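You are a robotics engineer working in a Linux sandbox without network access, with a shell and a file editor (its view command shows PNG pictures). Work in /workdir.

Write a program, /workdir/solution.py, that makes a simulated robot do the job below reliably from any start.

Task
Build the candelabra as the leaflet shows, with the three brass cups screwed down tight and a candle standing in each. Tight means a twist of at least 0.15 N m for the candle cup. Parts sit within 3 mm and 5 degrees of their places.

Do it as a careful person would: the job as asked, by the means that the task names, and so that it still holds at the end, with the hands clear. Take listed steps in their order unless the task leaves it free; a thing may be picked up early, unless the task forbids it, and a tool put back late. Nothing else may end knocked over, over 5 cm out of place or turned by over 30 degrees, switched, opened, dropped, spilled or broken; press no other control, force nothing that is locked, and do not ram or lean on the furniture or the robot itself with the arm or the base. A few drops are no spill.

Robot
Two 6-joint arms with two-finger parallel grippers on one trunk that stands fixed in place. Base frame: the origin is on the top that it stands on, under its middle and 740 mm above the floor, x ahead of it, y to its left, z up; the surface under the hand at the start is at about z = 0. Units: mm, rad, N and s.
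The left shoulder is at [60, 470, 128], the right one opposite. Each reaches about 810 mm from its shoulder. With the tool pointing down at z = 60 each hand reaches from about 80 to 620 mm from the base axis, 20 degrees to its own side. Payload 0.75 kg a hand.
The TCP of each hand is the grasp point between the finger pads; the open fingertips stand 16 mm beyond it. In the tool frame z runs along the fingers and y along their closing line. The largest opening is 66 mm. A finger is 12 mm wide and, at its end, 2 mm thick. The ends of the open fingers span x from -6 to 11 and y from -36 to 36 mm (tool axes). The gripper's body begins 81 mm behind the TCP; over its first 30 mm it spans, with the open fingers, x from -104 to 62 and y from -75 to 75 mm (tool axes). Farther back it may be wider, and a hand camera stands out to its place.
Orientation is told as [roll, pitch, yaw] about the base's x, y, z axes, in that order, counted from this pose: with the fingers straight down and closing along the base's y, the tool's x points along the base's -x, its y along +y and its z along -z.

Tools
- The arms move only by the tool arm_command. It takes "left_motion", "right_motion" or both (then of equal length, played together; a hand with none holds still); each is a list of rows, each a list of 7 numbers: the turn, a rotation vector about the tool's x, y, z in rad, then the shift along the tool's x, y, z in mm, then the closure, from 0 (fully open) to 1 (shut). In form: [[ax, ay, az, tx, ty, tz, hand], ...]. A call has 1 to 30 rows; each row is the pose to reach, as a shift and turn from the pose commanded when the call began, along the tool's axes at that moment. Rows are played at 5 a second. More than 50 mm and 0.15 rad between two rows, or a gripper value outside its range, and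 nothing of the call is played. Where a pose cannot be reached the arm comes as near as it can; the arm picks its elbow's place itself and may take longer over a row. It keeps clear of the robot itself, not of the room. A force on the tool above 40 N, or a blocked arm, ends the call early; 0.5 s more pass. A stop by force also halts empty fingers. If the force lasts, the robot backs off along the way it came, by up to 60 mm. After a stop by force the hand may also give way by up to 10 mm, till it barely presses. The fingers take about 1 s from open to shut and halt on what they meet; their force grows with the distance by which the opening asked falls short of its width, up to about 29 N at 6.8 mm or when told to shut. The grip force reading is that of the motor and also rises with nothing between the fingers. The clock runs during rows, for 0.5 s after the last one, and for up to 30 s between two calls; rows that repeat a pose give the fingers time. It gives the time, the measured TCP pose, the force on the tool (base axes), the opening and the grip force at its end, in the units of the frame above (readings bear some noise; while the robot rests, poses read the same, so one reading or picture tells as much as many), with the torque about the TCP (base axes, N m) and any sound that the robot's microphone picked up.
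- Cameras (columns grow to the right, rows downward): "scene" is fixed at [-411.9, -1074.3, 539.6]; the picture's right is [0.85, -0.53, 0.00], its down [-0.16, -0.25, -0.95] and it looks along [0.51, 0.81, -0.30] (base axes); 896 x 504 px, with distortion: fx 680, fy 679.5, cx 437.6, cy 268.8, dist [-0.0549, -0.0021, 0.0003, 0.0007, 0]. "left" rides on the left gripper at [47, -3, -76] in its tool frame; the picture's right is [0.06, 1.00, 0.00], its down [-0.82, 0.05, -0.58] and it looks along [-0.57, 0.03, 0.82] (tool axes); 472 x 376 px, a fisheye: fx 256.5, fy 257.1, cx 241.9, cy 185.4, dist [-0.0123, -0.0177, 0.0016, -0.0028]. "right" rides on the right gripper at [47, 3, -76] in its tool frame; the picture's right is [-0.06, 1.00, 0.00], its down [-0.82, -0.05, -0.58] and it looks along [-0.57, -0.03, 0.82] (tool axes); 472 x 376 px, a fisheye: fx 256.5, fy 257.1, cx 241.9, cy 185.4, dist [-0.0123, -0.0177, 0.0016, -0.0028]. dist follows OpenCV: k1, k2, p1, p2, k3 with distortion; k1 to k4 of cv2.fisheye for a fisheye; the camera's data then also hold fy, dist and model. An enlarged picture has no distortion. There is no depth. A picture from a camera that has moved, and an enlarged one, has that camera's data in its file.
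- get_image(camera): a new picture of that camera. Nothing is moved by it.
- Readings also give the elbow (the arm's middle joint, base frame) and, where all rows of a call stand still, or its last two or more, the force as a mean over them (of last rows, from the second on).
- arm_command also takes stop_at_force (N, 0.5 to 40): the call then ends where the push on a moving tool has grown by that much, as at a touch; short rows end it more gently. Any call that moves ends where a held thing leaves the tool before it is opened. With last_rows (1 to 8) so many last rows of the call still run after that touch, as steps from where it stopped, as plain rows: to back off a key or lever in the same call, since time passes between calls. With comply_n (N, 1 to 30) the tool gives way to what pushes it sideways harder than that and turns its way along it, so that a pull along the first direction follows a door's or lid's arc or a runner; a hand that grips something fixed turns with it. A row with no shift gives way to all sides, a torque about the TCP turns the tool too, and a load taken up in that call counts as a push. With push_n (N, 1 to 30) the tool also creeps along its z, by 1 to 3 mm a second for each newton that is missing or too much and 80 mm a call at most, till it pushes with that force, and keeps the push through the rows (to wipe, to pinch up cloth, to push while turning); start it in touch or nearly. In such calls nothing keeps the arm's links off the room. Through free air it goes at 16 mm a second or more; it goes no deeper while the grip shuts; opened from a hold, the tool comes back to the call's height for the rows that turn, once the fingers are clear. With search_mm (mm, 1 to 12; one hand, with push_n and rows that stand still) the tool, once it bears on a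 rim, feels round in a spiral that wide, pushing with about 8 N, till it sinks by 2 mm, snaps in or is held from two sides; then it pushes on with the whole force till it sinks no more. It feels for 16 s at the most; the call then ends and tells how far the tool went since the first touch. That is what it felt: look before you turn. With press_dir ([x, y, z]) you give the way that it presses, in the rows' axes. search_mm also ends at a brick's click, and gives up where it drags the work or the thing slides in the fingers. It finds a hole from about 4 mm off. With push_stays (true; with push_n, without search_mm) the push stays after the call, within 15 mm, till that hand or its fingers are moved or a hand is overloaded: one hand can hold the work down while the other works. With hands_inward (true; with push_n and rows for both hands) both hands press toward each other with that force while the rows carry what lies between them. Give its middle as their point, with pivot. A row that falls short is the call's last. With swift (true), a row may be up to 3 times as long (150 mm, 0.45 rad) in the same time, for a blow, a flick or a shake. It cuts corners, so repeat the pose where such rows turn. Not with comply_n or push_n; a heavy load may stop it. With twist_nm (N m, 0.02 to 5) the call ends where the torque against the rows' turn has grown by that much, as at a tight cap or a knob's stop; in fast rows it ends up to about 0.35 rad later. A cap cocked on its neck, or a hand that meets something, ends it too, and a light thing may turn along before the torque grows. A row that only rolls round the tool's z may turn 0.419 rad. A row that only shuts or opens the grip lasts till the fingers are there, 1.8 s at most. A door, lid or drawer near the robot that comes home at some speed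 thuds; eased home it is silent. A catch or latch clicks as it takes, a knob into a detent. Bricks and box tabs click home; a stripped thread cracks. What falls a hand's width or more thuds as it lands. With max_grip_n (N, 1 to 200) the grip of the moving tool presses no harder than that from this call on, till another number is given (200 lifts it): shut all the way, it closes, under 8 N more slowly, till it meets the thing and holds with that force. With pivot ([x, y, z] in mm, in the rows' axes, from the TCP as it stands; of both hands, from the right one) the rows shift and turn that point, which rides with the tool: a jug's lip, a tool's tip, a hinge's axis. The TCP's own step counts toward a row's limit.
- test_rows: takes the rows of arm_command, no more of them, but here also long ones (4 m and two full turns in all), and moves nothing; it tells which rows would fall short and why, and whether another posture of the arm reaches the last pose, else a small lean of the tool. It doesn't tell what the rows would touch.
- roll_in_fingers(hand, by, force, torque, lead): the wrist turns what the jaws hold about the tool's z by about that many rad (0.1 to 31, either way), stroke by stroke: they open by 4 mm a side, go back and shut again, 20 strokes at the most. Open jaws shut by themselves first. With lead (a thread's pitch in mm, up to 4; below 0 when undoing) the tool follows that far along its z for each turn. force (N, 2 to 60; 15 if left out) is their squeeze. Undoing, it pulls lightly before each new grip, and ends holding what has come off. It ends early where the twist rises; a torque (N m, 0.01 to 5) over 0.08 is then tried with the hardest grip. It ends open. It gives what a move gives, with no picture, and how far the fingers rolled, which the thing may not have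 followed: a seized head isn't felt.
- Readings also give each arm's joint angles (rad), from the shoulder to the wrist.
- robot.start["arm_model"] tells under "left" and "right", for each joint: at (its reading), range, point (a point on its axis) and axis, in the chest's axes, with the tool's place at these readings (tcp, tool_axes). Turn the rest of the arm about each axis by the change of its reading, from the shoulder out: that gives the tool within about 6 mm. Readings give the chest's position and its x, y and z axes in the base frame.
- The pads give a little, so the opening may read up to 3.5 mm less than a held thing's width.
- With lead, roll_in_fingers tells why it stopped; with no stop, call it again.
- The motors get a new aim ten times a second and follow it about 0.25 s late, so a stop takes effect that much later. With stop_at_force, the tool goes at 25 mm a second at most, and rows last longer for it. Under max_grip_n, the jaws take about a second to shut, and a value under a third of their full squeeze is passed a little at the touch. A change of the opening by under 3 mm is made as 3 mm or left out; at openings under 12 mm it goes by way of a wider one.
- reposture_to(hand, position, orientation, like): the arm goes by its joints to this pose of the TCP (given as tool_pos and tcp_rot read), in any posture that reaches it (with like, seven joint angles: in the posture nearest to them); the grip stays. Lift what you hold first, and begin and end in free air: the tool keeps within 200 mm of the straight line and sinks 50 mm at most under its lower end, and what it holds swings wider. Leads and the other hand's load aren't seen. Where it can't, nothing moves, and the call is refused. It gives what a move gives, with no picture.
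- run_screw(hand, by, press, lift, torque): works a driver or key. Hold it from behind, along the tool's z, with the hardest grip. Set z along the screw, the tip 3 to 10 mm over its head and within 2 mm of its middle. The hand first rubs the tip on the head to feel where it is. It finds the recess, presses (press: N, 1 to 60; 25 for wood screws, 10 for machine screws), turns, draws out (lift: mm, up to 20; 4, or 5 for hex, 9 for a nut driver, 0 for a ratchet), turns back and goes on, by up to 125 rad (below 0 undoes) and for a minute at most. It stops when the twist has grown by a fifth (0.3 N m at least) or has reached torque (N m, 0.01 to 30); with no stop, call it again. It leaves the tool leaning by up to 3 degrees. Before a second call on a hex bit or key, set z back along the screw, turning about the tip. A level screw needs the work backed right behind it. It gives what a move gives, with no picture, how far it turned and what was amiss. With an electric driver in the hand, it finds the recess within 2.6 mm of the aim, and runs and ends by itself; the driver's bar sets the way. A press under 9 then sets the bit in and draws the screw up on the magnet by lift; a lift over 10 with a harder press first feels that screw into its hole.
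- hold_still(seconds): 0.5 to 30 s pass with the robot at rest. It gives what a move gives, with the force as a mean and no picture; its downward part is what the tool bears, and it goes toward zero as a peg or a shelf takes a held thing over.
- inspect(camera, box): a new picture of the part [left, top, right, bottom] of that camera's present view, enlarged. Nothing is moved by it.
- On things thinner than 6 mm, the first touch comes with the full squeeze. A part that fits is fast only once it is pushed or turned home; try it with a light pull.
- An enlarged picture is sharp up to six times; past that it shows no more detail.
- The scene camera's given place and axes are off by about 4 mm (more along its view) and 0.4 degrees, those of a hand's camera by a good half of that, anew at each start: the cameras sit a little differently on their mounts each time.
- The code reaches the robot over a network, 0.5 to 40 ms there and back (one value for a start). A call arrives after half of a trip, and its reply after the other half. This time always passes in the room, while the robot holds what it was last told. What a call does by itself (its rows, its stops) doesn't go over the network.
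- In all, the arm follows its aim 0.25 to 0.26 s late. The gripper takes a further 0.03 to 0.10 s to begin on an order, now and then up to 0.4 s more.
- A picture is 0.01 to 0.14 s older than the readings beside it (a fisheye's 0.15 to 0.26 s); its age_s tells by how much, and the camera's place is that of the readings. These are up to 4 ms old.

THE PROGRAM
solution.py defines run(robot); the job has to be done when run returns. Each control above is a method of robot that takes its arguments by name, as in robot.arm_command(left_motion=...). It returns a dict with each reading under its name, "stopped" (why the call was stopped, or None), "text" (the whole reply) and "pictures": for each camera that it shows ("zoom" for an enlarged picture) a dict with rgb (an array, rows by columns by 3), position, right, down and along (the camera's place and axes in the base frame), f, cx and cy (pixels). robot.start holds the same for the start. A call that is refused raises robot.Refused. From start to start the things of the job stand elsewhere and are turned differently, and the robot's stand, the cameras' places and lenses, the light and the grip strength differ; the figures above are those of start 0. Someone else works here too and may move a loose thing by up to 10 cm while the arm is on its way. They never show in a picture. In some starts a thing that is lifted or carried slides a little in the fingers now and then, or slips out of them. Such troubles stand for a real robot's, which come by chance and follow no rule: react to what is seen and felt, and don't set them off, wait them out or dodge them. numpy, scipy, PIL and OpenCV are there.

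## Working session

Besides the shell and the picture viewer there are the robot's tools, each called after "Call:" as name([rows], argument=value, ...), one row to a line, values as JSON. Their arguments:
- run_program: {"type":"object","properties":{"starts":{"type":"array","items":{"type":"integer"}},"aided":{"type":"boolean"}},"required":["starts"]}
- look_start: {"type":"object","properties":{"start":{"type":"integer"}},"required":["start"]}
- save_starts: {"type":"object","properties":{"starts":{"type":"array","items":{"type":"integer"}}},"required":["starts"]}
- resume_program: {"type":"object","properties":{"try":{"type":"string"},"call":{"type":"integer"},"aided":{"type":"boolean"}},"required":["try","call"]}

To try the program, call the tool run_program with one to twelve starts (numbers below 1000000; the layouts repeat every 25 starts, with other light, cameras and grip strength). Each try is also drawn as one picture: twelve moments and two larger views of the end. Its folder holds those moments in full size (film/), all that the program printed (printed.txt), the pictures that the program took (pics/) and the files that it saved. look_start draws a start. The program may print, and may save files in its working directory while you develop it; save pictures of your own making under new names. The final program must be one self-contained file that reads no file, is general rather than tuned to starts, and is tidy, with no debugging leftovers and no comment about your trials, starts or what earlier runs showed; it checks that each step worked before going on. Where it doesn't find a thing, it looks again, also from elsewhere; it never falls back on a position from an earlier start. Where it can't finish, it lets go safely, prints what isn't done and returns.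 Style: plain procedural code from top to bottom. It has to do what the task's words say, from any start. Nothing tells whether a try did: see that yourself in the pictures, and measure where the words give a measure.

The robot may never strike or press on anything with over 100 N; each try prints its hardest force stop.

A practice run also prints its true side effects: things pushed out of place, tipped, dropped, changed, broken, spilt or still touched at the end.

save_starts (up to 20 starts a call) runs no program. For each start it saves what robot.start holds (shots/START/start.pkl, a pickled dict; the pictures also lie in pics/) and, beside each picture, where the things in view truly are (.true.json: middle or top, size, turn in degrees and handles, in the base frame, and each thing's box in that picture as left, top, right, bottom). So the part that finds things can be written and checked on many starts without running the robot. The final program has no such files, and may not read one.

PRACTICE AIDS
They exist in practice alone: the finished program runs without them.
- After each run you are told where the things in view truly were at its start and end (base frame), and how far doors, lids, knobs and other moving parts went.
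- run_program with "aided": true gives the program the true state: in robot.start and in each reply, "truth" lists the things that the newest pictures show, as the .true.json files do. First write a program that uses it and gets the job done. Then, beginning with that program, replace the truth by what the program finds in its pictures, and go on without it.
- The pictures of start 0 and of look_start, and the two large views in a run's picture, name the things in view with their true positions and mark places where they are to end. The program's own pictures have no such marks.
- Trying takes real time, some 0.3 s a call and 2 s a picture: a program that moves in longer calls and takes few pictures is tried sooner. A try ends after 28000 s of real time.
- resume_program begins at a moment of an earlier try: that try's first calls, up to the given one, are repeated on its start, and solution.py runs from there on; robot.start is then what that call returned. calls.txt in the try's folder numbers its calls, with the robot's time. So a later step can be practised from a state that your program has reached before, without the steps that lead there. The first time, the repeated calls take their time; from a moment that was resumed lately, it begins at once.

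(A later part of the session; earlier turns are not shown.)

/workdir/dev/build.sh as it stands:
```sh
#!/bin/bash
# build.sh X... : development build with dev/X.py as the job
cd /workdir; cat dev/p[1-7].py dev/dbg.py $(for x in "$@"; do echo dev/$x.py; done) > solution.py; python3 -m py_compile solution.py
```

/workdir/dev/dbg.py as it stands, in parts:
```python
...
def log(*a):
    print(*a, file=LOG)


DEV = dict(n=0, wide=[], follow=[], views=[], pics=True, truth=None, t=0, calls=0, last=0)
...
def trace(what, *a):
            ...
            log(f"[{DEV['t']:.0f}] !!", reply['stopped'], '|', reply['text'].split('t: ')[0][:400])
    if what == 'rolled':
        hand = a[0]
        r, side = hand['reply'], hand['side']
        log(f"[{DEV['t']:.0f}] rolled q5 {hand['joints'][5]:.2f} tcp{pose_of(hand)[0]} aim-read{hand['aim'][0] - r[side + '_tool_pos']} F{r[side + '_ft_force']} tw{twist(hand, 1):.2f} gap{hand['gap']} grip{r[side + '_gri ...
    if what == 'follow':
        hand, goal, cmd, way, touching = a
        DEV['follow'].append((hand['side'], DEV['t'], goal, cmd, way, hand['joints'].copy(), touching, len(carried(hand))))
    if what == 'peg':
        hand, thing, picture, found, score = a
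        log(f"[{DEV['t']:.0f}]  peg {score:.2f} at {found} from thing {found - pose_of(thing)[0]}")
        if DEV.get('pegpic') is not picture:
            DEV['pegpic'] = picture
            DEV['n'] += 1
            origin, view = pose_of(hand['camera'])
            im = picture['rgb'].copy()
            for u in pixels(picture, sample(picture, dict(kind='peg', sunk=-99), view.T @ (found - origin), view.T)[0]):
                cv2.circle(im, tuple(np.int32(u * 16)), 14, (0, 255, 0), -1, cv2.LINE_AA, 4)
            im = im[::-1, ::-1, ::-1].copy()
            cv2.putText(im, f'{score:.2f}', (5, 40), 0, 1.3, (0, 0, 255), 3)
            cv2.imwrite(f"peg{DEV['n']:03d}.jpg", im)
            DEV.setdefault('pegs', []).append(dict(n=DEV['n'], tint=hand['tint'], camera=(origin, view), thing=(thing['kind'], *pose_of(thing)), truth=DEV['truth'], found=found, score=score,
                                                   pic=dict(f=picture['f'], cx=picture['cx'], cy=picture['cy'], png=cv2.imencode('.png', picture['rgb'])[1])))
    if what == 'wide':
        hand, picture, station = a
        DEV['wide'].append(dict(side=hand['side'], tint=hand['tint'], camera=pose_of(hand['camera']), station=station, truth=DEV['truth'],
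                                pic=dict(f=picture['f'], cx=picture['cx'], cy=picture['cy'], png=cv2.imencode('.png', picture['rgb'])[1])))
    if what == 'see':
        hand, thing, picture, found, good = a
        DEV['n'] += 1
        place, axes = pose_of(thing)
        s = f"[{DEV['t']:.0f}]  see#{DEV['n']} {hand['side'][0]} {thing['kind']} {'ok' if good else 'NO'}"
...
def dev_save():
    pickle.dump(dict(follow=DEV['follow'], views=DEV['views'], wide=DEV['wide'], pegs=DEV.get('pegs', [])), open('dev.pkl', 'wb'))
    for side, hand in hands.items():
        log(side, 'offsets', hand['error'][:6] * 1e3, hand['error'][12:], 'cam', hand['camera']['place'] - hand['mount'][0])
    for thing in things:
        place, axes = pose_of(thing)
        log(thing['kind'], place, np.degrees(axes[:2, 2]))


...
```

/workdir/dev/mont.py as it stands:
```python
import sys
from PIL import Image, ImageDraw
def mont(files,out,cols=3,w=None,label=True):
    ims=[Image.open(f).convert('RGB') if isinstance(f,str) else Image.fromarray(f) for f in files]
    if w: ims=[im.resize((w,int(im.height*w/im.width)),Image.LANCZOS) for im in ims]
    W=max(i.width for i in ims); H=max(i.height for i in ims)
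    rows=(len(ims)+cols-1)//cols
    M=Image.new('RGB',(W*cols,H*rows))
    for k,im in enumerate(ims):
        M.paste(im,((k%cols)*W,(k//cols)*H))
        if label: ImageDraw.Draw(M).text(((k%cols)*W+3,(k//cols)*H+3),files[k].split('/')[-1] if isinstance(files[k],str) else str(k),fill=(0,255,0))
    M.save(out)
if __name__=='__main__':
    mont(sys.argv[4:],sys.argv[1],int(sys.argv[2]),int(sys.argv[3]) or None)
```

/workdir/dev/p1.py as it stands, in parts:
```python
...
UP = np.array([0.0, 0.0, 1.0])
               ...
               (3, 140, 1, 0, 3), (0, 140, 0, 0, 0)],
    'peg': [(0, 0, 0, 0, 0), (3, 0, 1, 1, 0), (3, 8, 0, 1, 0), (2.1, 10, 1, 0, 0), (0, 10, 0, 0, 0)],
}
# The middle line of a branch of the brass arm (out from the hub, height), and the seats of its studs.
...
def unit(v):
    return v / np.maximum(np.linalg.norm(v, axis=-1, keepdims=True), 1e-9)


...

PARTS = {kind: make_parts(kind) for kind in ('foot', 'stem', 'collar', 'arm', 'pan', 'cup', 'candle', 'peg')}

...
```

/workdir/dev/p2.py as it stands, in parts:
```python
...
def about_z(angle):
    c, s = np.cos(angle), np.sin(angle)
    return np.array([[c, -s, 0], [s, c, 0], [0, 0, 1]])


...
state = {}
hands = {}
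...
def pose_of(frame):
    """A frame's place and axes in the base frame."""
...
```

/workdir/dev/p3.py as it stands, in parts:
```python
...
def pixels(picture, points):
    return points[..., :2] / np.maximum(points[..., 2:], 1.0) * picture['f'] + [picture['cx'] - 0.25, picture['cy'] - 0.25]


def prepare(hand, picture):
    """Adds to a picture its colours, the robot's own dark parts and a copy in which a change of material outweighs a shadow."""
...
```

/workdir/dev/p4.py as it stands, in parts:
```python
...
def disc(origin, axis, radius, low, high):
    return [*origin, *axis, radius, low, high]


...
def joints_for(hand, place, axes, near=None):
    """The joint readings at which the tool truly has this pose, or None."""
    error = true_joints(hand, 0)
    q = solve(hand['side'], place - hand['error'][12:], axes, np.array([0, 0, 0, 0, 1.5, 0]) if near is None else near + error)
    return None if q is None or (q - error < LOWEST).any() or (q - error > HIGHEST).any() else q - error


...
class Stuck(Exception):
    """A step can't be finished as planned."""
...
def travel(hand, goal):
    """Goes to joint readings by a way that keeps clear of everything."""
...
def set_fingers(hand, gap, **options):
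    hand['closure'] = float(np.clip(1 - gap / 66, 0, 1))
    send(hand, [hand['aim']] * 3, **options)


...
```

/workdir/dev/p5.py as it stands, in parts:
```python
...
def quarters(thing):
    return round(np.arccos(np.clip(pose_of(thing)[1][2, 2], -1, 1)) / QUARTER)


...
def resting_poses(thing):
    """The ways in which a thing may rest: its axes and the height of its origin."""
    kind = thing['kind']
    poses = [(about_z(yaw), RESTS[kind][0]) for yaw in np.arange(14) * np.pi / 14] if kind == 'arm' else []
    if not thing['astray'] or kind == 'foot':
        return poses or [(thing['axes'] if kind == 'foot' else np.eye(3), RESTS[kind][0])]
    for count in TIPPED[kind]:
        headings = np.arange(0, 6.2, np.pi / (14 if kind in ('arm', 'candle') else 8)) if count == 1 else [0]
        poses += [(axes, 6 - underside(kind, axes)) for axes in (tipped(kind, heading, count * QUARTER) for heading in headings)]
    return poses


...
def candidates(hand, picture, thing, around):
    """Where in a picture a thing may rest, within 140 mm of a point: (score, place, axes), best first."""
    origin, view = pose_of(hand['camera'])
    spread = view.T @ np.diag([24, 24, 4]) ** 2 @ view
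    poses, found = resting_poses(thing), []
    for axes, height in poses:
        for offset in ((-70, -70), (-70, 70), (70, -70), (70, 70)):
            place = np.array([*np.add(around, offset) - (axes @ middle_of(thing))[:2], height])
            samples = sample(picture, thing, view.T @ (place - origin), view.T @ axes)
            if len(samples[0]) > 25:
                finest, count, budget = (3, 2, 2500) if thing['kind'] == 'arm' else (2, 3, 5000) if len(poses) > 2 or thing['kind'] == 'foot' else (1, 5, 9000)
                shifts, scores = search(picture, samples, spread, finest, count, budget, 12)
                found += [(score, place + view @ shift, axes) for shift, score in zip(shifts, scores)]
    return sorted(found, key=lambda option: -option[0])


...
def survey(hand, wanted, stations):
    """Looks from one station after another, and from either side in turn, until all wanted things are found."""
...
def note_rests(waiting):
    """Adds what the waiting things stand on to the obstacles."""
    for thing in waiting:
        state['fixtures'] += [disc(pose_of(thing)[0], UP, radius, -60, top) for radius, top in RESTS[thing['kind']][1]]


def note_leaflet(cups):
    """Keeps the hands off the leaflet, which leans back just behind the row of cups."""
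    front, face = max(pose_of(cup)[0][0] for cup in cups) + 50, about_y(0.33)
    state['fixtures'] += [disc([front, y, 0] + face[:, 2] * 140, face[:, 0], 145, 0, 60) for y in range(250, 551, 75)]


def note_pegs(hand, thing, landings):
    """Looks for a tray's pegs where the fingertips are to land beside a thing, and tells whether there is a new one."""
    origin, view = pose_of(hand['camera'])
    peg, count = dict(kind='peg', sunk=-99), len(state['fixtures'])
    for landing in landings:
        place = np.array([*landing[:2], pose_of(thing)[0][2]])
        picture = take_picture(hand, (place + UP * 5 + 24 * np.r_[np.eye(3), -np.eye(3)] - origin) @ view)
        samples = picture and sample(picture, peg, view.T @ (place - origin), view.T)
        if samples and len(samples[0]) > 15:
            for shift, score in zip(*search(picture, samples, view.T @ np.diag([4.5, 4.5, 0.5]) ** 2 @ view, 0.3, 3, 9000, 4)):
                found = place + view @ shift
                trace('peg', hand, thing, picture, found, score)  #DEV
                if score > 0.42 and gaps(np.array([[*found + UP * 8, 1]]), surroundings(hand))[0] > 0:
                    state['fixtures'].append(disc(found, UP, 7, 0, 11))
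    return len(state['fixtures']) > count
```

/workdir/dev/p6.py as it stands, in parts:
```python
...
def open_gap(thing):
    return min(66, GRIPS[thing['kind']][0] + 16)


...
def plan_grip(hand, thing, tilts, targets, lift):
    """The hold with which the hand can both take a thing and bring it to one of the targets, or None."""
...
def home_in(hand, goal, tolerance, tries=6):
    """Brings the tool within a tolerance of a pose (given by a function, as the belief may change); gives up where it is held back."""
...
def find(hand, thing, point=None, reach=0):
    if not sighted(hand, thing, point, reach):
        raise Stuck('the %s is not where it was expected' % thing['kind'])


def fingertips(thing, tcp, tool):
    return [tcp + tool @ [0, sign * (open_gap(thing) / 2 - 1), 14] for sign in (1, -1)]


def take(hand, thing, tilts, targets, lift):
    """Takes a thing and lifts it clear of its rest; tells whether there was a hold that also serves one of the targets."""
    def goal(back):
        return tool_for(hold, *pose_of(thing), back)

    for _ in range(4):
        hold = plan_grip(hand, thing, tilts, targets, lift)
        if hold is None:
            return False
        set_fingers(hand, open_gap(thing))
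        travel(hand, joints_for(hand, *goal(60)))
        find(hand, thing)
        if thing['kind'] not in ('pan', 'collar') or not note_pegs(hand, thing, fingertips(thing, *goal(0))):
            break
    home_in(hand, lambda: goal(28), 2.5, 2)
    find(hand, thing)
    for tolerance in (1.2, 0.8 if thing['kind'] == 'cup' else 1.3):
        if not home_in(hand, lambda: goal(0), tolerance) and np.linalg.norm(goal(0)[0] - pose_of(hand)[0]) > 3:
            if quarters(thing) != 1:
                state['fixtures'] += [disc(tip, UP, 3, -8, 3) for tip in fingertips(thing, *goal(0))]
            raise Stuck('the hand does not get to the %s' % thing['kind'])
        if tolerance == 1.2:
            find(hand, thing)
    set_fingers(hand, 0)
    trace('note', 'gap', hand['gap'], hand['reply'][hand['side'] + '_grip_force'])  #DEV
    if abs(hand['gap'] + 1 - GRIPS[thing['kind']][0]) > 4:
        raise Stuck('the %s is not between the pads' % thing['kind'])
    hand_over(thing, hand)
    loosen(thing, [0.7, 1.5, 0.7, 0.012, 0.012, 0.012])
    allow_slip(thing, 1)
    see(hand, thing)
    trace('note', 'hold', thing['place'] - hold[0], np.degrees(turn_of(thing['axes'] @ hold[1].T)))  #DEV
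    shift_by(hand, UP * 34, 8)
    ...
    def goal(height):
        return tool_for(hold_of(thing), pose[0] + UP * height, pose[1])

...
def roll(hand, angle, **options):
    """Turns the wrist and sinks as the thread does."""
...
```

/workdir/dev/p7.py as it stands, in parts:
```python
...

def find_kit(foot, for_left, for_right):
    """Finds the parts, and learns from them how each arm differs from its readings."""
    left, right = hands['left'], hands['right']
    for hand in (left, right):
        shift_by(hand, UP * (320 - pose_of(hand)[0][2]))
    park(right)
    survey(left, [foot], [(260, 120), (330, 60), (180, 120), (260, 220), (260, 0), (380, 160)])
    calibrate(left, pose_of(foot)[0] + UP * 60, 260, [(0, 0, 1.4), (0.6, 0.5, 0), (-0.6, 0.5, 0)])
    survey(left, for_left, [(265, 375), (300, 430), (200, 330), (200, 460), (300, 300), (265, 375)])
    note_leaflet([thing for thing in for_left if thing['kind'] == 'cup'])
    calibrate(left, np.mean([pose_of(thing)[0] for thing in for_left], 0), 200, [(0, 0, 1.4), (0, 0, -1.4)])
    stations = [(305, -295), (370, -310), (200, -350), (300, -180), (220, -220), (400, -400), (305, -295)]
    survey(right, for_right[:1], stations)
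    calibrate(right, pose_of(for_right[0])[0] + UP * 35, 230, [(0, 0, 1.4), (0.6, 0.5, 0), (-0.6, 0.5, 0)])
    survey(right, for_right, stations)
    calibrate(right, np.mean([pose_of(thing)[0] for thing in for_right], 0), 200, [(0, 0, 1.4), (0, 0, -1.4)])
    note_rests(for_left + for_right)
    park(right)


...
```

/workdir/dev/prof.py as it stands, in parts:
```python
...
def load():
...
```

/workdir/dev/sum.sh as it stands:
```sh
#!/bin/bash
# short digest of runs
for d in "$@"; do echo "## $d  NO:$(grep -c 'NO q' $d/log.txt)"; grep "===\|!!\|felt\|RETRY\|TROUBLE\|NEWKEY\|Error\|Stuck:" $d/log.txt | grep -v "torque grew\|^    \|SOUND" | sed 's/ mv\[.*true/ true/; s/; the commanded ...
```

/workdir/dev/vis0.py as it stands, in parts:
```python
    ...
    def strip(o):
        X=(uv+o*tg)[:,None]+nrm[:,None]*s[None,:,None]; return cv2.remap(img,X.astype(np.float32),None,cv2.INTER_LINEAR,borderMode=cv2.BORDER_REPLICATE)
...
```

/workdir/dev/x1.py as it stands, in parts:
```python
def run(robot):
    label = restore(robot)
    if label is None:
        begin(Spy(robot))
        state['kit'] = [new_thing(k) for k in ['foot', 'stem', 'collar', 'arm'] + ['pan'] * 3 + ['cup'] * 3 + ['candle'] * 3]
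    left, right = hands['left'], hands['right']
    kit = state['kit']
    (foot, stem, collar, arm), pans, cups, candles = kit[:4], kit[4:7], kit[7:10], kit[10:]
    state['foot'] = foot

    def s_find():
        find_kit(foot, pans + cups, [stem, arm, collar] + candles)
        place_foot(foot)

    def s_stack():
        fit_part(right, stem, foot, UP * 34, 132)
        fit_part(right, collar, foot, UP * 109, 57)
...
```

```bash
cd /workdir
bash dev/sum.sh runs/027_start25; grep -n "peg \|grip pan\|grip collar" runs/027_start25/log.txt | cut -c1-150; ls runs/027_start25/peg*
```

```text
## runs/027_start25  NO:9
s_find:1.1 s_stack:144.2 s_pans:280.1 [337] !! stopped in row 2 (left hand): the force on the tool passed its limit at 44 N (the readings are from after the stop) | 
[337] TROUBLE the hand does not get to the pan
s_cups:441.4 [611] felt 0.271 in 8 steps, drift 0.3, gap 28.1 28.1
[773] felt 0.336 in 5 steps, drift 0.2, gap 28.9 28.9
[816] RETRY
[972] felt 0.303 in 2 steps, drift 0.1, gap 28.6 28.6
s_candles:978.2 
137:[188] grip collar q0 cost 2.9 25.78310078088705
139:[197]  peg 0.25 at [ 211.9 -392.8   10.9] from thing [11.5 -4.7  0. ]
140:[197]  peg 0.19 at [ 217.5 -387.5   10.8] from thing [17.1  0.6 -0. ]
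141:[197]  peg 0.18 at [ 211.4 -387.2   10.8] from thing [11.   0.9 -0. ]
142:[197]  peg 0.26 at [ 191.3 -394.6   10.9] from thing [-9.1 -6.5  0. ]
143:[197]  peg 0.21 at [ 189.7 -386.3   10.8] from thing [-10.7   1.8  -0.1]
144:[197]  peg 0.18 at [ 183.6 -386.    10.8] from thing [-16.8   2.1  -0. ]
229:[288] grip pan q0 cost 1.5 0.0
231:[294]  peg 0.18 at [227.6 329.4  10.7] from thing [ 9.8 27.6 -0.1]
232:[294]  peg 0.15 at [230.4 322.3  10.7] from thing [12.6 20.5 -0. ]
233:[294]  peg 0.15 at [232.  328.1  10.7] from thing [14.1 26.3 -0. ]
234:[294]  peg 0.22 at [196.8 292.1  10.7] from thing [-21.1  -9.6  -0.1]
235:[294]  peg 0.21 at [190.6 291.9  10.7] from thing [-27.2  -9.9  -0.1]
236:[294]  peg 0.18 at [192.7 286.4  10.7] from thing [-25.2 -15.3  -0. ]
275:[324] grip pan q0 cost 2.0 0.0
277:[331]  peg 0.21 at [230.9 401.5  10.9] from thing [ 3.3 29.  -0.1]
278:[331]  peg 0.19 at [231.4 395.5  10.9] from thing [ 3.8 23.  -0.1]
279:[331]  peg 0.15 at [235.8 401.   10.9] from thing [ 8.2 28.5 -0. ]
280:[331]  peg 0.21 at [209.  358.8  10.9] from thing [-18.7 -13.7  -0.1]
281:[331]  peg 0.21 at [205.7 353.1  10.9] from thing [-22.  -19.3  -0. ]
282:[331]  peg 0.18 at [211.5 355.   10.9] from thing [-16.1 -17.4  -0. ]
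307:[357] grip pan q0 cost 2.0 0.0
309:[362]  peg 0.18 at [245.2 396.   10.7] from thing [17.7 23.7 -0.1]
310:[362]  peg 0.14 at [244.6 389.5  10.7] from thing [17.1 17.1 -0. ]
311:[362]  peg 0.10 at [240.5 387.2  10.7] from thing [13.1 14.9 -0.1]
312:[362]  peg 0.21 at [201.1 349.4  10.8] from thing [-26.4 -23.    0. ]
313:[362]  peg 0.20 at [198.7 367.5  10.7] from thing [-28.7  -4.8  -0. ]
314:[362]  peg 0.20 at [204.7 367.4  10.7] from thing [-22.7  -4.9  -0. ]
356:[397] grip pan q0 cost 2.7 0.0
358:[406]  peg 0.22 at [219.  475.5  11.2] from thing [-4.5 28.9 -0.1]
359:[406]  peg 0.18 at [220.7 469.8  11.2] from thing [-2.8 23.2 -0.1]
360:[406]  peg 0.16 at [224.1 476.4  11.2] from thing [ 0.6 29.8 -0. ]
361:[406]  peg 0.21 at [209.3 428.5  11.2] from thing [-14.2 -18.1  -0.1]
362:[406]  peg 0.20 at [205.  424.2  11.2] from thing [-18.5 -22.4  -0.1]
363:[406]  peg 0.19 at [208.5 421.3  11.2] from thing [-15.  -25.3  -0. ]
runs/027_start25/peg085.jpg
runs/027_start25/peg086.jpg
runs/027_start25/peg122.jpg
runs/027_start25/peg123.jpg
runs/027_start25/peg142.jpg
runs/027_start25/peg143.jpg
runs/027_start25/peg156.jpg
runs/027_start25/peg157.jpg
runs/027_start25/peg176.jpg
runs/027_start25/peg177.jpg
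```

```bash
cd /workdir && python3 dev/mont.py dev/a.png 4 330 runs/027_start25/peg*.jpg runs/027_start25/v14[14].jpg; sed -n 275,308p runs/027_start25/log.txt | grep -v " peg " | cut -c1-170
```

```text
[324] grip pan q0 cost 2.0 0.0
[331]  see#141 l pan ok q0.90 s0 sh0.9 mv[-0.  -0.2  0.2][0.1 0.  0. ] d162 err[ 3.6 -1.5 -1.4] true[224.0, 374.0, 19.0] tilt0 yaw176.0
[331]    home [  1.1  -0.3 -34.2] [-0.2 -0.4  0.2]
[334]    home [ 0.2  0.  -0.7] [0.1 0.  0.2]
[334]  see#144 l pan ok q0.89 s0 sh0.9 mv[-0.  -0.1 -0. ][0. 0. 0.] d130 err[ 3.6 -1.6 -1.5] true[224.0, 374.0, 19.0] tilt0 yaw176.0
[334]    home [  0.3   0.4 -28.7] [0.  0.  0.2]
[336]    home [ 0.6  0.4 -4.3] [-0. -0. -1.]
[337] !! stopped in row 2 (left hand): the force on the tool passed its limit at 44 N (the readings are from after the stop); the commanded pose is now the measured one |
[337] TROUBLE the hand does not get to the pan
[343]  see#145 l foot ok q0.78 s0 sh1.0 mv[0.4 0.1 0.3][-0. -0. -0.] d330 err[ 0.2 -2.1  0. ] true[262.0, 46.0, 83.0] tilt0 yaw-117.0
[343]  see#146 l arm ok q0.68 s0 sh0.9 mv[-0.  -0.  -0.1][ 0.1  0.  -0. ] d220 err[ 0.7 -2.5 -0.1] true[262.0, 46.0, 125.0] tilt0 yaw26.0
[350] try pan 0.43 at [362. 338.  13.] [0. 0. 1.]
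[350]  see#147 l pan NO q0.12 s0 sh1.0 mv[-1.6 -1.4 -2.8][-0. -0. -0.] d494 err[138.1 -35.8   0.2] true[224.0, 374.0, 19.0] tilt0 yaw176.0
[350] try pan 0.39 at [362. 310.  13.] [0. 0. 1.]
[350]  see#148 l pan NO q0.11 s3 sh1.0 mv[-3.6  6.5 -5.6][-0. -0. -0.] d493 err[138.  -64.1   0.3] true[224.0, 374.0, 19.0] tilt0 yaw176.0
[350] try pan 0.37 at [356. 283.  13.] [0. 0. 1.]
[350]  see#149 l pan NO q0.14 s1 sh1.0 mv[-0.7  3.1  0.3][-0.  0.  0.] d499 err[132.1 -90.8   0.3] true[224.0, 374.0, 19.0] tilt0 yaw176.0
[350] try pan 0.36 at [358. 254.  13.] [0. 0. 1.]
[350]  see#150 l pan NO q0.26 s9 sh1.0 mv[ 5.1 11.7  3.4][-0. -0. -0.] d505 err[ 133.9 -119.7    0.4] true[224.0, 374.0, 19.0] tilt0 yaw176.0
[350] try pan 0.36 at [361. 471.  13.] [0. 0. 1.]
[350]  see#151 l pan NO q0.09 s0 sh1.0 mv[-0.1  0.3  1.9][0. 0. 0.] d510 err[142.1  21.9   0.4] true[219.0, 449.0, 19.0] tilt1 yaw-179.0
[350] try pan 0.36 at [374. 448.  13.] [0. 0. 1.]
[350]  see#152 l pan NO q0.08 s2 sh1.0 mv[ 6.1  1.3 -5.2][ 0. -0. -0.] d505 err[154.6  -1.    0.5] true[219.0, 449.0, 19.0] tilt1 yaw-179.0
[357] try pan 1.13 at [227. 371.  11.] [0. 0. 1.]
[357]  see#153 l pan ok q0.86 s0 sh1.0 mv[ 1.5 -1.9  0.4][0. 0. 0.] d447 err[ 3.5 -3.5 -1.3] true[224.0, 374.0, 19.0] tilt0 yaw176.0
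[357]  see#154 l pan ok q0.86 s0 sh1.0 mv[ 1.5 -1.9  0.4][0. 0. 0.] d447 err[ 3.5 -3.5 -1.3] true[224.0, 374.0, 19.0] tilt0 yaw176.0
[357] grip pan q0 cost 2.0 0.0
[362]  see#155 l pan ok q0.90 s0 sh1.0 mv[-0.7 -0.3  0.4][0.1 0.  0. ] d160 err[ 4.  -1.3 -1.3] true[224.0, 374.0, 19.0] tilt0 yaw176.0
```

View /workdir/dev/a.png

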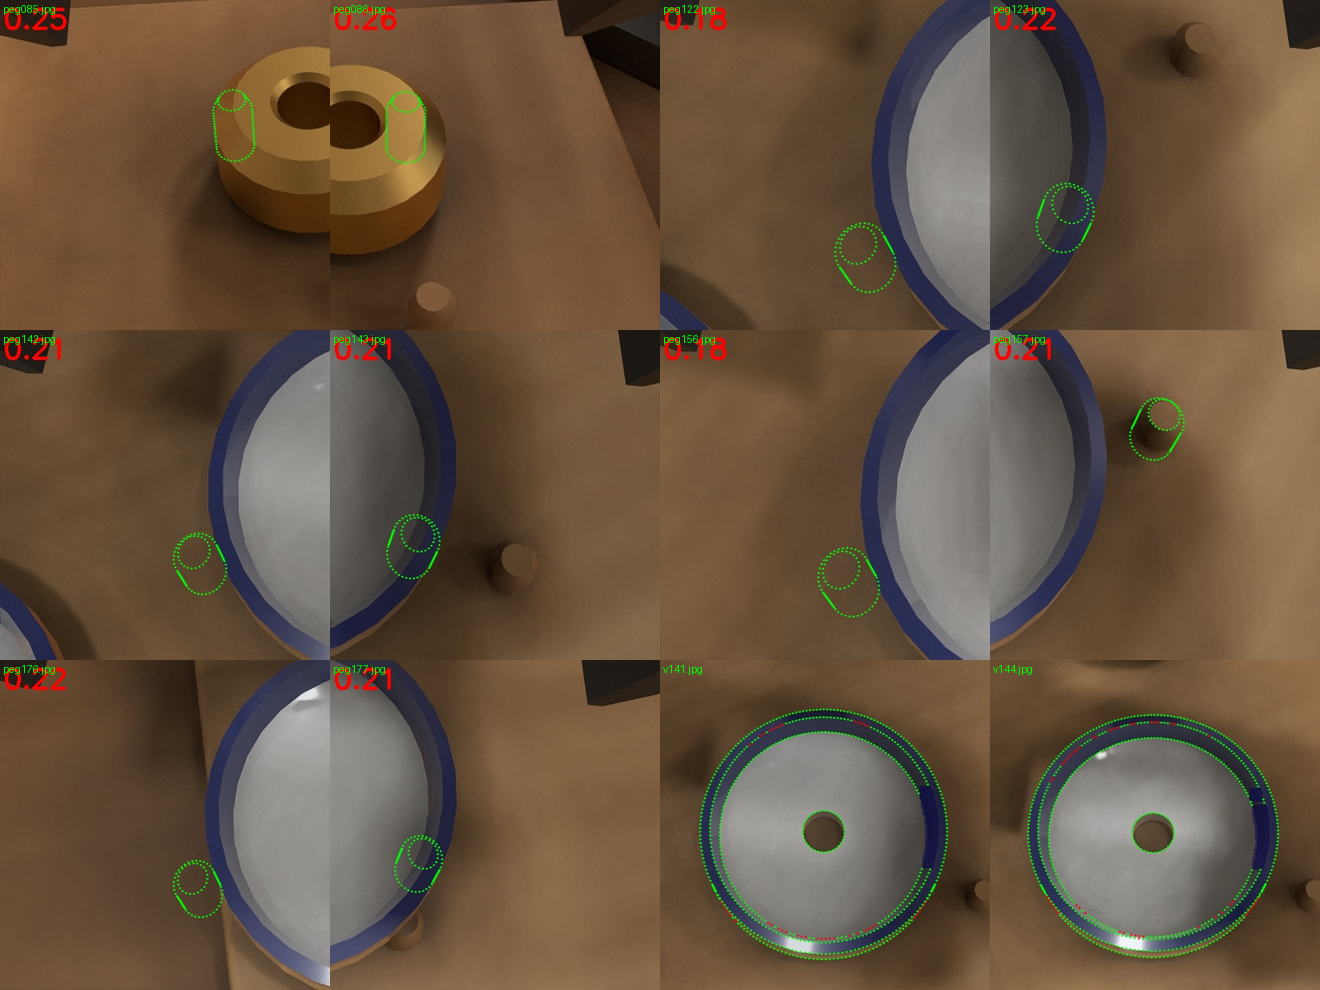

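```bash
cd /workdir && cat > dev/tpeg.py <<'EOF'
import sys, pickle
exec(''.join(open(f'/workdir/dev/p{i}.py').read() for i in range(1, 6)))
np.set_printoptions(precision=1, suppress=True)
def top_scores(picture, origin, view, centre, reach, radius):
    grid = np.arange(-reach, reach, 0.2)
    plane = centre + np.dstack([*np.meshgrid(grid, grid), np.zeros((len(grid),) * 2)])
    at = pixels(picture, (plane - origin) @ view).astype(np.float32)
    light = cv2.remap(np.log(picture['plain'][..., 0] + 5), at, None, cv2.INTER_LINEAR, borderMode=cv2.BORDER_REPLICATE)
    rims = [np.roll(light, np.int32(np.round(5 * (radius - 0.45) * way)), (0, 1)) - np.roll(light, np.int32(np.round(5 * (radius + 0.45) * way)), (0, 1))
            for way in (about_z(a)[:2, 0] for a in np.arange(16) * np.pi / 8)]
    return plane, np.clip(np.array(rims) / 0.08, -1, 1).mean(0), light
out = []
for run in sys.argv[1:]:
    for p in pickle.load(open(run + '/dev.pkl', 'rb'))['pegs']:
        pic = dict(p['pic']); pic['rgb'] = cv2.imdecode(pic['png'], 1)
        prepare(p, pic)
        origin, view = p['camera']
        kind, place, axes = p['thing']
        s = ''
        for radius in (1.8, 2.0, 2.2):
            plane, sc, light = top_scores(pic, origin, view, place + UP * 10, 50, radius)
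            sc[np.linalg.norm(plane - plane[250, 250], axis=2) < (26 if kind == 'pan' else 15)] = 0
            k = np.unravel_index(sc.argmax(), sc.shape); best = sc[k]
            sc2 = sc.copy(); sc2[np.linalg.norm(plane - plane[k], axis=2) < 4] = 0
            s += f' | r{radius} {best:.2f} {(plane[k] - place)[:2]} next {sc2.max():.2f}'
        print(p['n'], kind, s)
EOF
python3 dev/tpeg.py runs/027_start25
python3 - <<'EOF'
import pickle, cv2, numpy as np
d = pickle.load(open('/workdir/runs/027_start25/dev.pkl', 'rb'))
ims = [cv2.imdecode(w['pic']['png'], 1)[::-1, ::-1, ::-1] for w in d['wide']]
print([(w['side'], w['station']) for w in d['wide']])
cv2.imwrite('/workdir/dev/a.png', np.hstack([cv2.resize(i, (400, 400)) for i in ims[-3:]]))
EOF
```

```text
85 collar  | r1.8 0.65 [ 48.4 -20. ] next 0.58 | r2.0 0.65 [ 48.2 -20. ] next 0.59 | r2.2 0.59 [ 37.6 -26.4] next 0.58
86 collar  | r1.8 1.00 [-8.6 25.8] next 0.73 | r2.0 1.00 [-8.8 25.6] next 0.73 | r2.2 1.00 [-8.6 25.8] next 0.67
122 pan  | r1.8 0.68 [-2.8 48.4] next 0.62 | r2.0 0.67 [-2.  48.2] next 0.62 | r2.2 0.59 [-2.4 48.2] next 0.57
123 pan  | r1.8 0.65 [ 16.6 -48.6] next 0.65 | r2.0 0.65 [ 16.  -48.4] next 0.55 | r2.2 0.61 [ 16.2 -48.4] next 0.54
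142 pan  | r1.8 0.68 [24. 15.] next 0.67 | r2.0 0.67 [-48.4  31.8] next 0.65 | r2.2 0.69 [26.6 11. ] next 0.60
143 pan  | r1.8 0.70 [-26.6 -22.8] next 0.60 | r2.0 0.87 [-27.4 -23.6] next 0.58 | r2.2 0.94 [-27.4 -23.2] next 0.50
156 pan  | r1.8 0.59 [-6.8 48.4] next 0.58 | r2.0 0.63 [-6.8 48.2] next 0.59 | r2.2 0.57 [28.2 -6. ] next 0.56
157 pan  | r1.8 0.66 [-26.2 -22.6] next 0.64 | r2.0 0.68 [-26.4 -22.4] next 0.61 | r2.2 0.67 [-26.4 -22.4] next 0.57
176 pan  | r1.8 0.73 [-17.8  23.6] next 0.66 | r2.0 0.74 [-17.2  24. ] next 0.66 | r2.2 0.72 [-17.6  23.6] next 0.64
177 pan  | r1.8 0.71 [-23.2 -13.8] next 0.54 | r2.0 0.75 [-23.2 -13.4] next 0.53 | r2.2 0.70 [-23.  -13.4] next 0.44
[('left', (260, 120)), ('left', (265, 375)), ('right', (305, -295)), ('right', (305, -295)), ('left', array([227.62860404, 372.43669511])), ('left', array([227.62860404, 372.43669511]))]
```

View /workdir/dev/a.png

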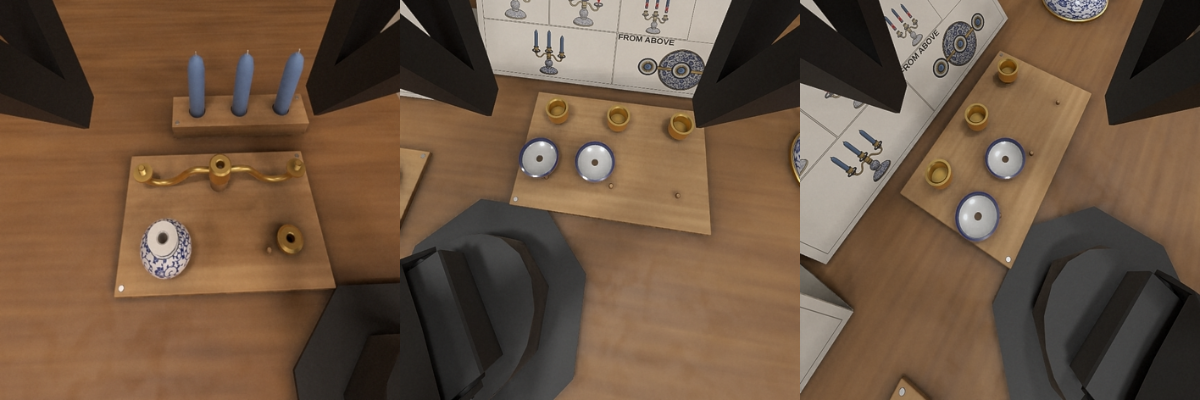

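```bash
cd /workdir && python3 - <<'EOF'
import re, numpy as np
txt = open('dev/tab.txt').read().split('== ')[1:]
for blk in txt:
    d = {}
    for line in blk.splitlines()[1:]:
        name = line.split('[')[0].strip()
        d[name] = np.array([[int(v) for v in m] for m in re.findall(r'\((-?\d+),(-?\d+),(-?\d+)\|(-?\d+)\)', line)])
    a = d['brass arm'][0]
    cups, pans = d['candle cup'], d['drip pan']
    cups, pans = cups[np.argsort(cups[:, 1])], pans[np.argsort(pans[:, 1])]
    print(blk.split()[0], 'yaw', a[3], 'collar', (d['brass collar'][0] - a)[:2], 'stem', (d['china stem'][0] - a)[:2], 'pans', [tuple(map(int, (p - c)[:2])) for p, c in zip(pans, cups)], np.diff(cups[:, 1]), np.ptp(cups[:, 0]))
EOF
```

```text
0 yaw -90 collar [-66 -74] stem [-75  60] pans [(-67, 39), (-58, 24), (-63, 14)] [85 85] 0
1 yaw -90 collar [-59   5] stem [-75  60] pans [(-84, 0), (-84, 0), (-63, -13)] [85 85] 0
2 yaw -90 collar [-53 -35] stem [-75  60] pans [(-57, 6), (-84, 0), (-84, 0)] [85 85] 0
3 yaw -90 collar [-56 -12] stem [-75  60] pans [(-84, 0), (-84, 0), (-84, 0)] [85 85] 0
4 yaw -90 collar [-53 -84] stem [-75  60] pans [(-84, 0), (-84, 0), (-58, -3)] [85 85] 0
5 yaw -90 collar [-77 -22] stem [-75  60] pans [(-84, 0), (-84, 0), (-84, 0)] [85 85] 0
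6 yaw -90 collar [-45 -18] stem [-75  60] pans [(-59, 1), (-84, 0), (-84, 0)] [85 85] 0
7 yaw -90 collar [-67 -25] stem [-75  60] pans [(-84, 0), (-84, 0), (-60, 5)] [85 85] 0
8 yaw -90 collar [-53 -56] stem [-75  60] pans [(-84, 0), (-60, -16), (-62, -13)] [85 85] 0
9 yaw -90 collar [-62 -36] stem [-75  60] pans [(-59, -6), (-84, 0), (-84, 0)] [85 85] 0
10 yaw -90 collar [-68   3] stem [-75  60] pans [(-84, 0), (-57, -7), (-84, 0)] [85 85] 0
11 yaw -90 collar [-45 -17] stem [-75  60] pans [(-84, 0), (-84, 0), (-84, 0)] [85 85] 0
12 yaw -90 collar [-71   0] stem [-75  60] pans [(-84, 0), (-84, 0), (-84, 0)] [85 85] 0
13 yaw -90 collar [-63 -11] stem [-75  60] pans [(-61, -7), (-84, 0), (-57, -2)] [85 85] 0
14 yaw -90 collar [-78 -67] stem [-75  60] pans [(-65, 15), (-84, 0), (-84, -2)] [85 85] 0
15 yaw -90 collar [-53 -80] stem [-75  60] pans [(-84, 0), (-84, 0), (-84, 0)] [85 85] 0
16 yaw -90 collar [-73  -3] stem [-75  60] pans [(-84, -2), (-84, 0), (-84, 0)] [85 85] 0
17 yaw -90 collar [-59 -68] stem [-75  60] pans [(-84, 0), (-84, 0), (-84, 0)] [85 85] 0
18 yaw -90 collar [-54  -5] stem [-75  60] pans [(-62, 29), (-68, 23), (-62, 11)] [85 85] 0
19 yaw -90 collar [-56 -65] stem [-75  60] pans [(-84, 0), (-60, -17), (-84, 0)] [85 85] 0
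20 yaw -90 collar [-45 -39] stem [-75  60] pans [(-84, 0), (-84, 0), (-61, -16)] [85 85] 0
21 yaw -90 collar [-63 -68] stem [-75  60] pans [(-84, 0), (-61, 12), (-84, 0)] [85 85] 0
22 yaw -90 collar [-46 -66] stem [-75  60] pans [(-84, 0), (-84, 0), (-84, 0)] [85 85] 0
23 yaw -90 collar [-55   2] stem [-75  60] pans [(-59, -4), (-84, 0), (-84, 0)] [85 85] 0
24 yaw -90 collar [-72  -9] stem [-75  60] pans [(-61, 23), (-60, 13), (-84, 0)] [85 85] 0
```

```bash
cd /workdir && cat > dev/ed.py <<'EOF'
def sub(path, old, new):
    path = '/workdir/dev/' + path
    s = open(path).read()
    assert s.count(old) == 1, (path, old, s.count(old))
    open(path, 'w').write(s.replace(old, new))
def between(path, start, end, new):
    path = '/workdir/dev/' + path
    s = open(path).read()
    assert s.count(start) == 1, (path, start, s.count(start))
    i = s.index(start); j = len(s) if end is None else s.index(end, i)
    open(path, 'w').write(s[:i] + new + s[j:])
EOF
cd dev && python3 - <<'EOF'
from ed import *
sub('p1.py', "    'peg': [(0, 0, 0, 0, 0), (3, 0, 1, 1, 0), (3, 8, 0, 1, 0), (2.1, 10, 1, 0, 0), (0, 10, 0, 0, 0)],\n", "")
sub('p1.py', "'candle', 'peg')", "'candle')")
between('p5.py', 'def note_pegs', None, '''def note_pegs(cups, stem, arm):
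    """Adds the trays' pegs, which hardly show against the wood: one in front of each cup, and one in line with the stem."""
    row = sorted((pose_of(cup)[0] for cup in cups), key=lambda place: place[1])
    along = pose_of(arm)[1][:, 0]
    pegs = [place + 84 * np.cross(UP, unit(row[-1] - row[0])) for place in row]
    pegs.append(pose_of(stem)[0] + 108 * along * np.sign(along @ (pose_of(arm)[0] - pose_of(stem)[0])))
    state['fixtures'] += [disc(peg, UP, 7, 0, 11) for peg in pegs]
''')
sub('p5.py', "for offset in ((-70, -70), (-70, 70), (70, -70), (70, 70)):", "for offset in [(0, 0)] + [115 * about_z(k * np.pi / 3)[:2, 0] for k in range(6)]:")
sub('p5.py', "within 140 mm of a point", "within 150 mm of a point")
between('p6.py', "    for _ in range(4):\n        hold = plan_grip", "    home_in(hand, lambda: goal(28)", '''    hold = plan_grip(hand, thing, tilts, targets, lift)
    if hold is None:
        return False
    set_fingers(hand, open_gap(thing))
    travel(hand, joints_for(hand, *goal(60)))
    find(hand, thing)
''')
between('p6.py', "def fingertips", "def take(", "")
between('p6.py', "    for tolerance in (1.2, 0.8", "    set_fingers(hand, 0)\n    trace('note', 'gap'", '''    if home_in(hand, lambda: goal(0), 1.2) or np.linalg.norm(goal(0)[0] - pose_of(hand)[0]) < 3:
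        find(hand, thing)
        home_in(hand, lambda: goal(0), 0.8 if thing['kind'] == 'cup' else 1.3)
    tcp, tool = goal(0)
    if np.linalg.norm(tcp - pose_of(hand)[0]) > 3:
        if quarters(thing) != 1:
            state['fixtures'] += [disc(tcp + tool @ [0, sign * open_gap(thing) / 2, 16], UP, 3, -8, 3) for sign in (1, -1)]
        raise Stuck('the hand does not get to the %s' % thing['kind'])
''')
sub('p7.py', "    note_rests(for_left + for_right)\n", "    note_rests(for_left + for_right)\n    note_pegs(cups, stem, arm)\n")
sub('p7.py', "def find_kit(foot, for_left, for_right):", "def find_kit(foot, stem, collar, arm, pans, cups, candles):")
sub('p7.py', "    left, right = hands['left'], hands['right']\n    for hand in (left, right):\n", "    left, right = hands['left'], hands['right']\n    for_left, for_right = pans + cups, [stem, arm, collar] + candles\n    for hand in (left, right):\n")
sub('p7.py', "note_leaflet([thing for thing in for_left if thing['kind'] == 'cup'])", "note_leaflet(cups)")
sub('p7.py', "survey(right, for_right[:1], stations)", "survey(right, [stem], stations)")
sub('p7.py', "pose_of(for_right[0])[0]", "pose_of(stem)[0]")
sub('x1.py', "find_kit(foot, pans + cups, [stem, arm, collar] + candles)", "find_kit(foot, stem, collar, arm, pans, cups, candles)")
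between('dbg.py', "    if what == 'peg':", "    if what == 'wide':", "")
sub('dbg.py', ", pegs=DEV.get('pegs', []))", ")")
EOF
cd ..; bash dev/build.sh x1; grep -n "rolled\|felt\|caught\|placed cup" runs/027_start25/log.txt | cut -c1-170 | sed -n '1,200p' | awk 'NR<12 || /felt|caught|placed/' | head -40; grep -n "\[60[0-9]\]\|\[61[01]\]" runs/027_start25/log.txt | grep rolled | cut -c1-150 | tail -14
```

```text
444:[486] rolled q5 0.43 tcp[263.8  44.5 194.1] aim-read[-0.6 -3.7  4.1] F[-3.4, 7.7, 4.3] tw0.02 gap28.1 grip24.0
445:[490] rolled q5 2.55 tcp[265.9  41.6 193.1] aim-read[-2.7 -0.8  4.7] F[1.1, -0.2, 4.8] tw0.04 gap28.1 grip24.0
449:[491] caught [ 1.2 -0.9  3.9]
453:[504] placed cup [-0.  -0.6  3.1] [-0.  -0.1] True
457:[509] rolled q5 -2.50 tcp[263.   42.1 191.5] aim-read[ 0.8 -1.3  3.5] F[1.8, -3.0, 8.8] tw-0.02 gap28.9 grip23.9
458:[514] rolled q5 -0.11 tcp[263.3  43.1 191.4] aim-read[ 0.5 -2.2  3.4] F[-4.5, 10.6, 3.8] tw0.02 gap28.9 grip23.8
459:[518] rolled q5 2.29 tcp[264.3  42.5 190.7] aim-read[-0.4 -1.6  3.6] F[-1.5, 3.1, 4.8] tw0.03 gap28.9 grip24.2
460:[520] rolled q5 2.55 tcp[264.2  42.3 190.6] aim-read[-0.3 -1.4  3.6] F[2.3, -5.1, 12.0] tw0.04 gap28.9 grip23.5
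464:[533] placed cup [-0.1 -0.6  2.2] [ 0.  -0.1] True
467:[537] rolled q5 -2.50 tcp[262.8  41.9 190.7] aim-read[ 0.9 -1.5  3.5] F[-2.1, 2.2, 6.3] tw-0.02 gap28.6 grip24.4
468:[542] rolled q5 -0.11 tcp[263.7  42.8 190.6] aim-read[ 0.2 -2.3  3.2] F[-3.3, 8.5, 3.4] tw0.02 gap28.3 grip24.3
474:[560] placed cup [-0.1 -0.5  1.5] [ 0.  -0.1] True
525:[611] felt 0.271 in 8 steps, drift 0.3, gap 28.1 28.1
529:[614] placed cup [0.5 0.2 0.6] [0.1 0.1] True
570:[661] caught [0.2 1.7 4.2]
574:[675] placed cup [0.2 0.  3.2] [0.2 0.2] True
584:[704] placed cup [ 0.2 -0.   2.6] [0.1 0.1] True
596:[733] placed cup [0.2 0.  1.6] [0.1 0.1] True
639:[773] felt 0.336 in 5 steps, drift 0.2, gap 28.9 28.9
643:[776] placed cup [-0.4  0.2  0.4] [-0.1  0. ] True
700:[836] caught [-1.4  1.   4.9]
704:[848] placed cup [0.  0.5 2.9] [-0.1  0.1] True
716:[879] placed cup [0.1 0.4 1.9] [-0.2 -0. ] True
768:[930] placed cup [0.  0.4 0.7] [-0.2 -0. ] True
518:[600] rolled q5 1.74 tcp[264.9  41.9 188.2] aim-read[ 0.1 -1.1  3.8] F[-1.2, 1.5, 6.0] tw0.15 gap28.1 grip24.2
519:[600] rolled q5 1.77 tcp[264.9  41.9 188.1] aim-read[ 0.1 -1.1  3.8] F[-1.9, 0.2, 6.1] tw0.15 gap28.1 grip24.5
520:[601] rolled q5 1.81 tcp[264.9  41.9 188.1] aim-read[ 0.1 -1.1  3.8] F[-5.0, 8.4, 2.1] tw0.21 gap28.1 grip24.3
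521:[603] rolled q5 1.84 tcp[264.9  41.8 188.2] aim-read[ 0.1 -1.   3.8] F[-4.4, 9.5, 1.0] tw0.23 gap28.1 grip24.5
522:[605] rolled q5 1.87 tcp[264.9  41.8 188.1] aim-read[ 0.1 -1.   3.8] F[-6.0, 8.9, 3.0] tw0.25 gap28.1 grip24.1
523:[607] rolled q5 1.90 tcp[265.   41.8 188.1] aim-read[-0.  -1.   3.9] F[-1.9, 0.7, 5.7] tw0.30 gap28.1 grip23.6
524:[610] rolled q5 1.93 tcp[265.   41.8 188.1] aim-read[-0.  -1.   3.8] F[-1.3, 0.5, 6.7] tw0.29 gap28.1 grip23.5
```

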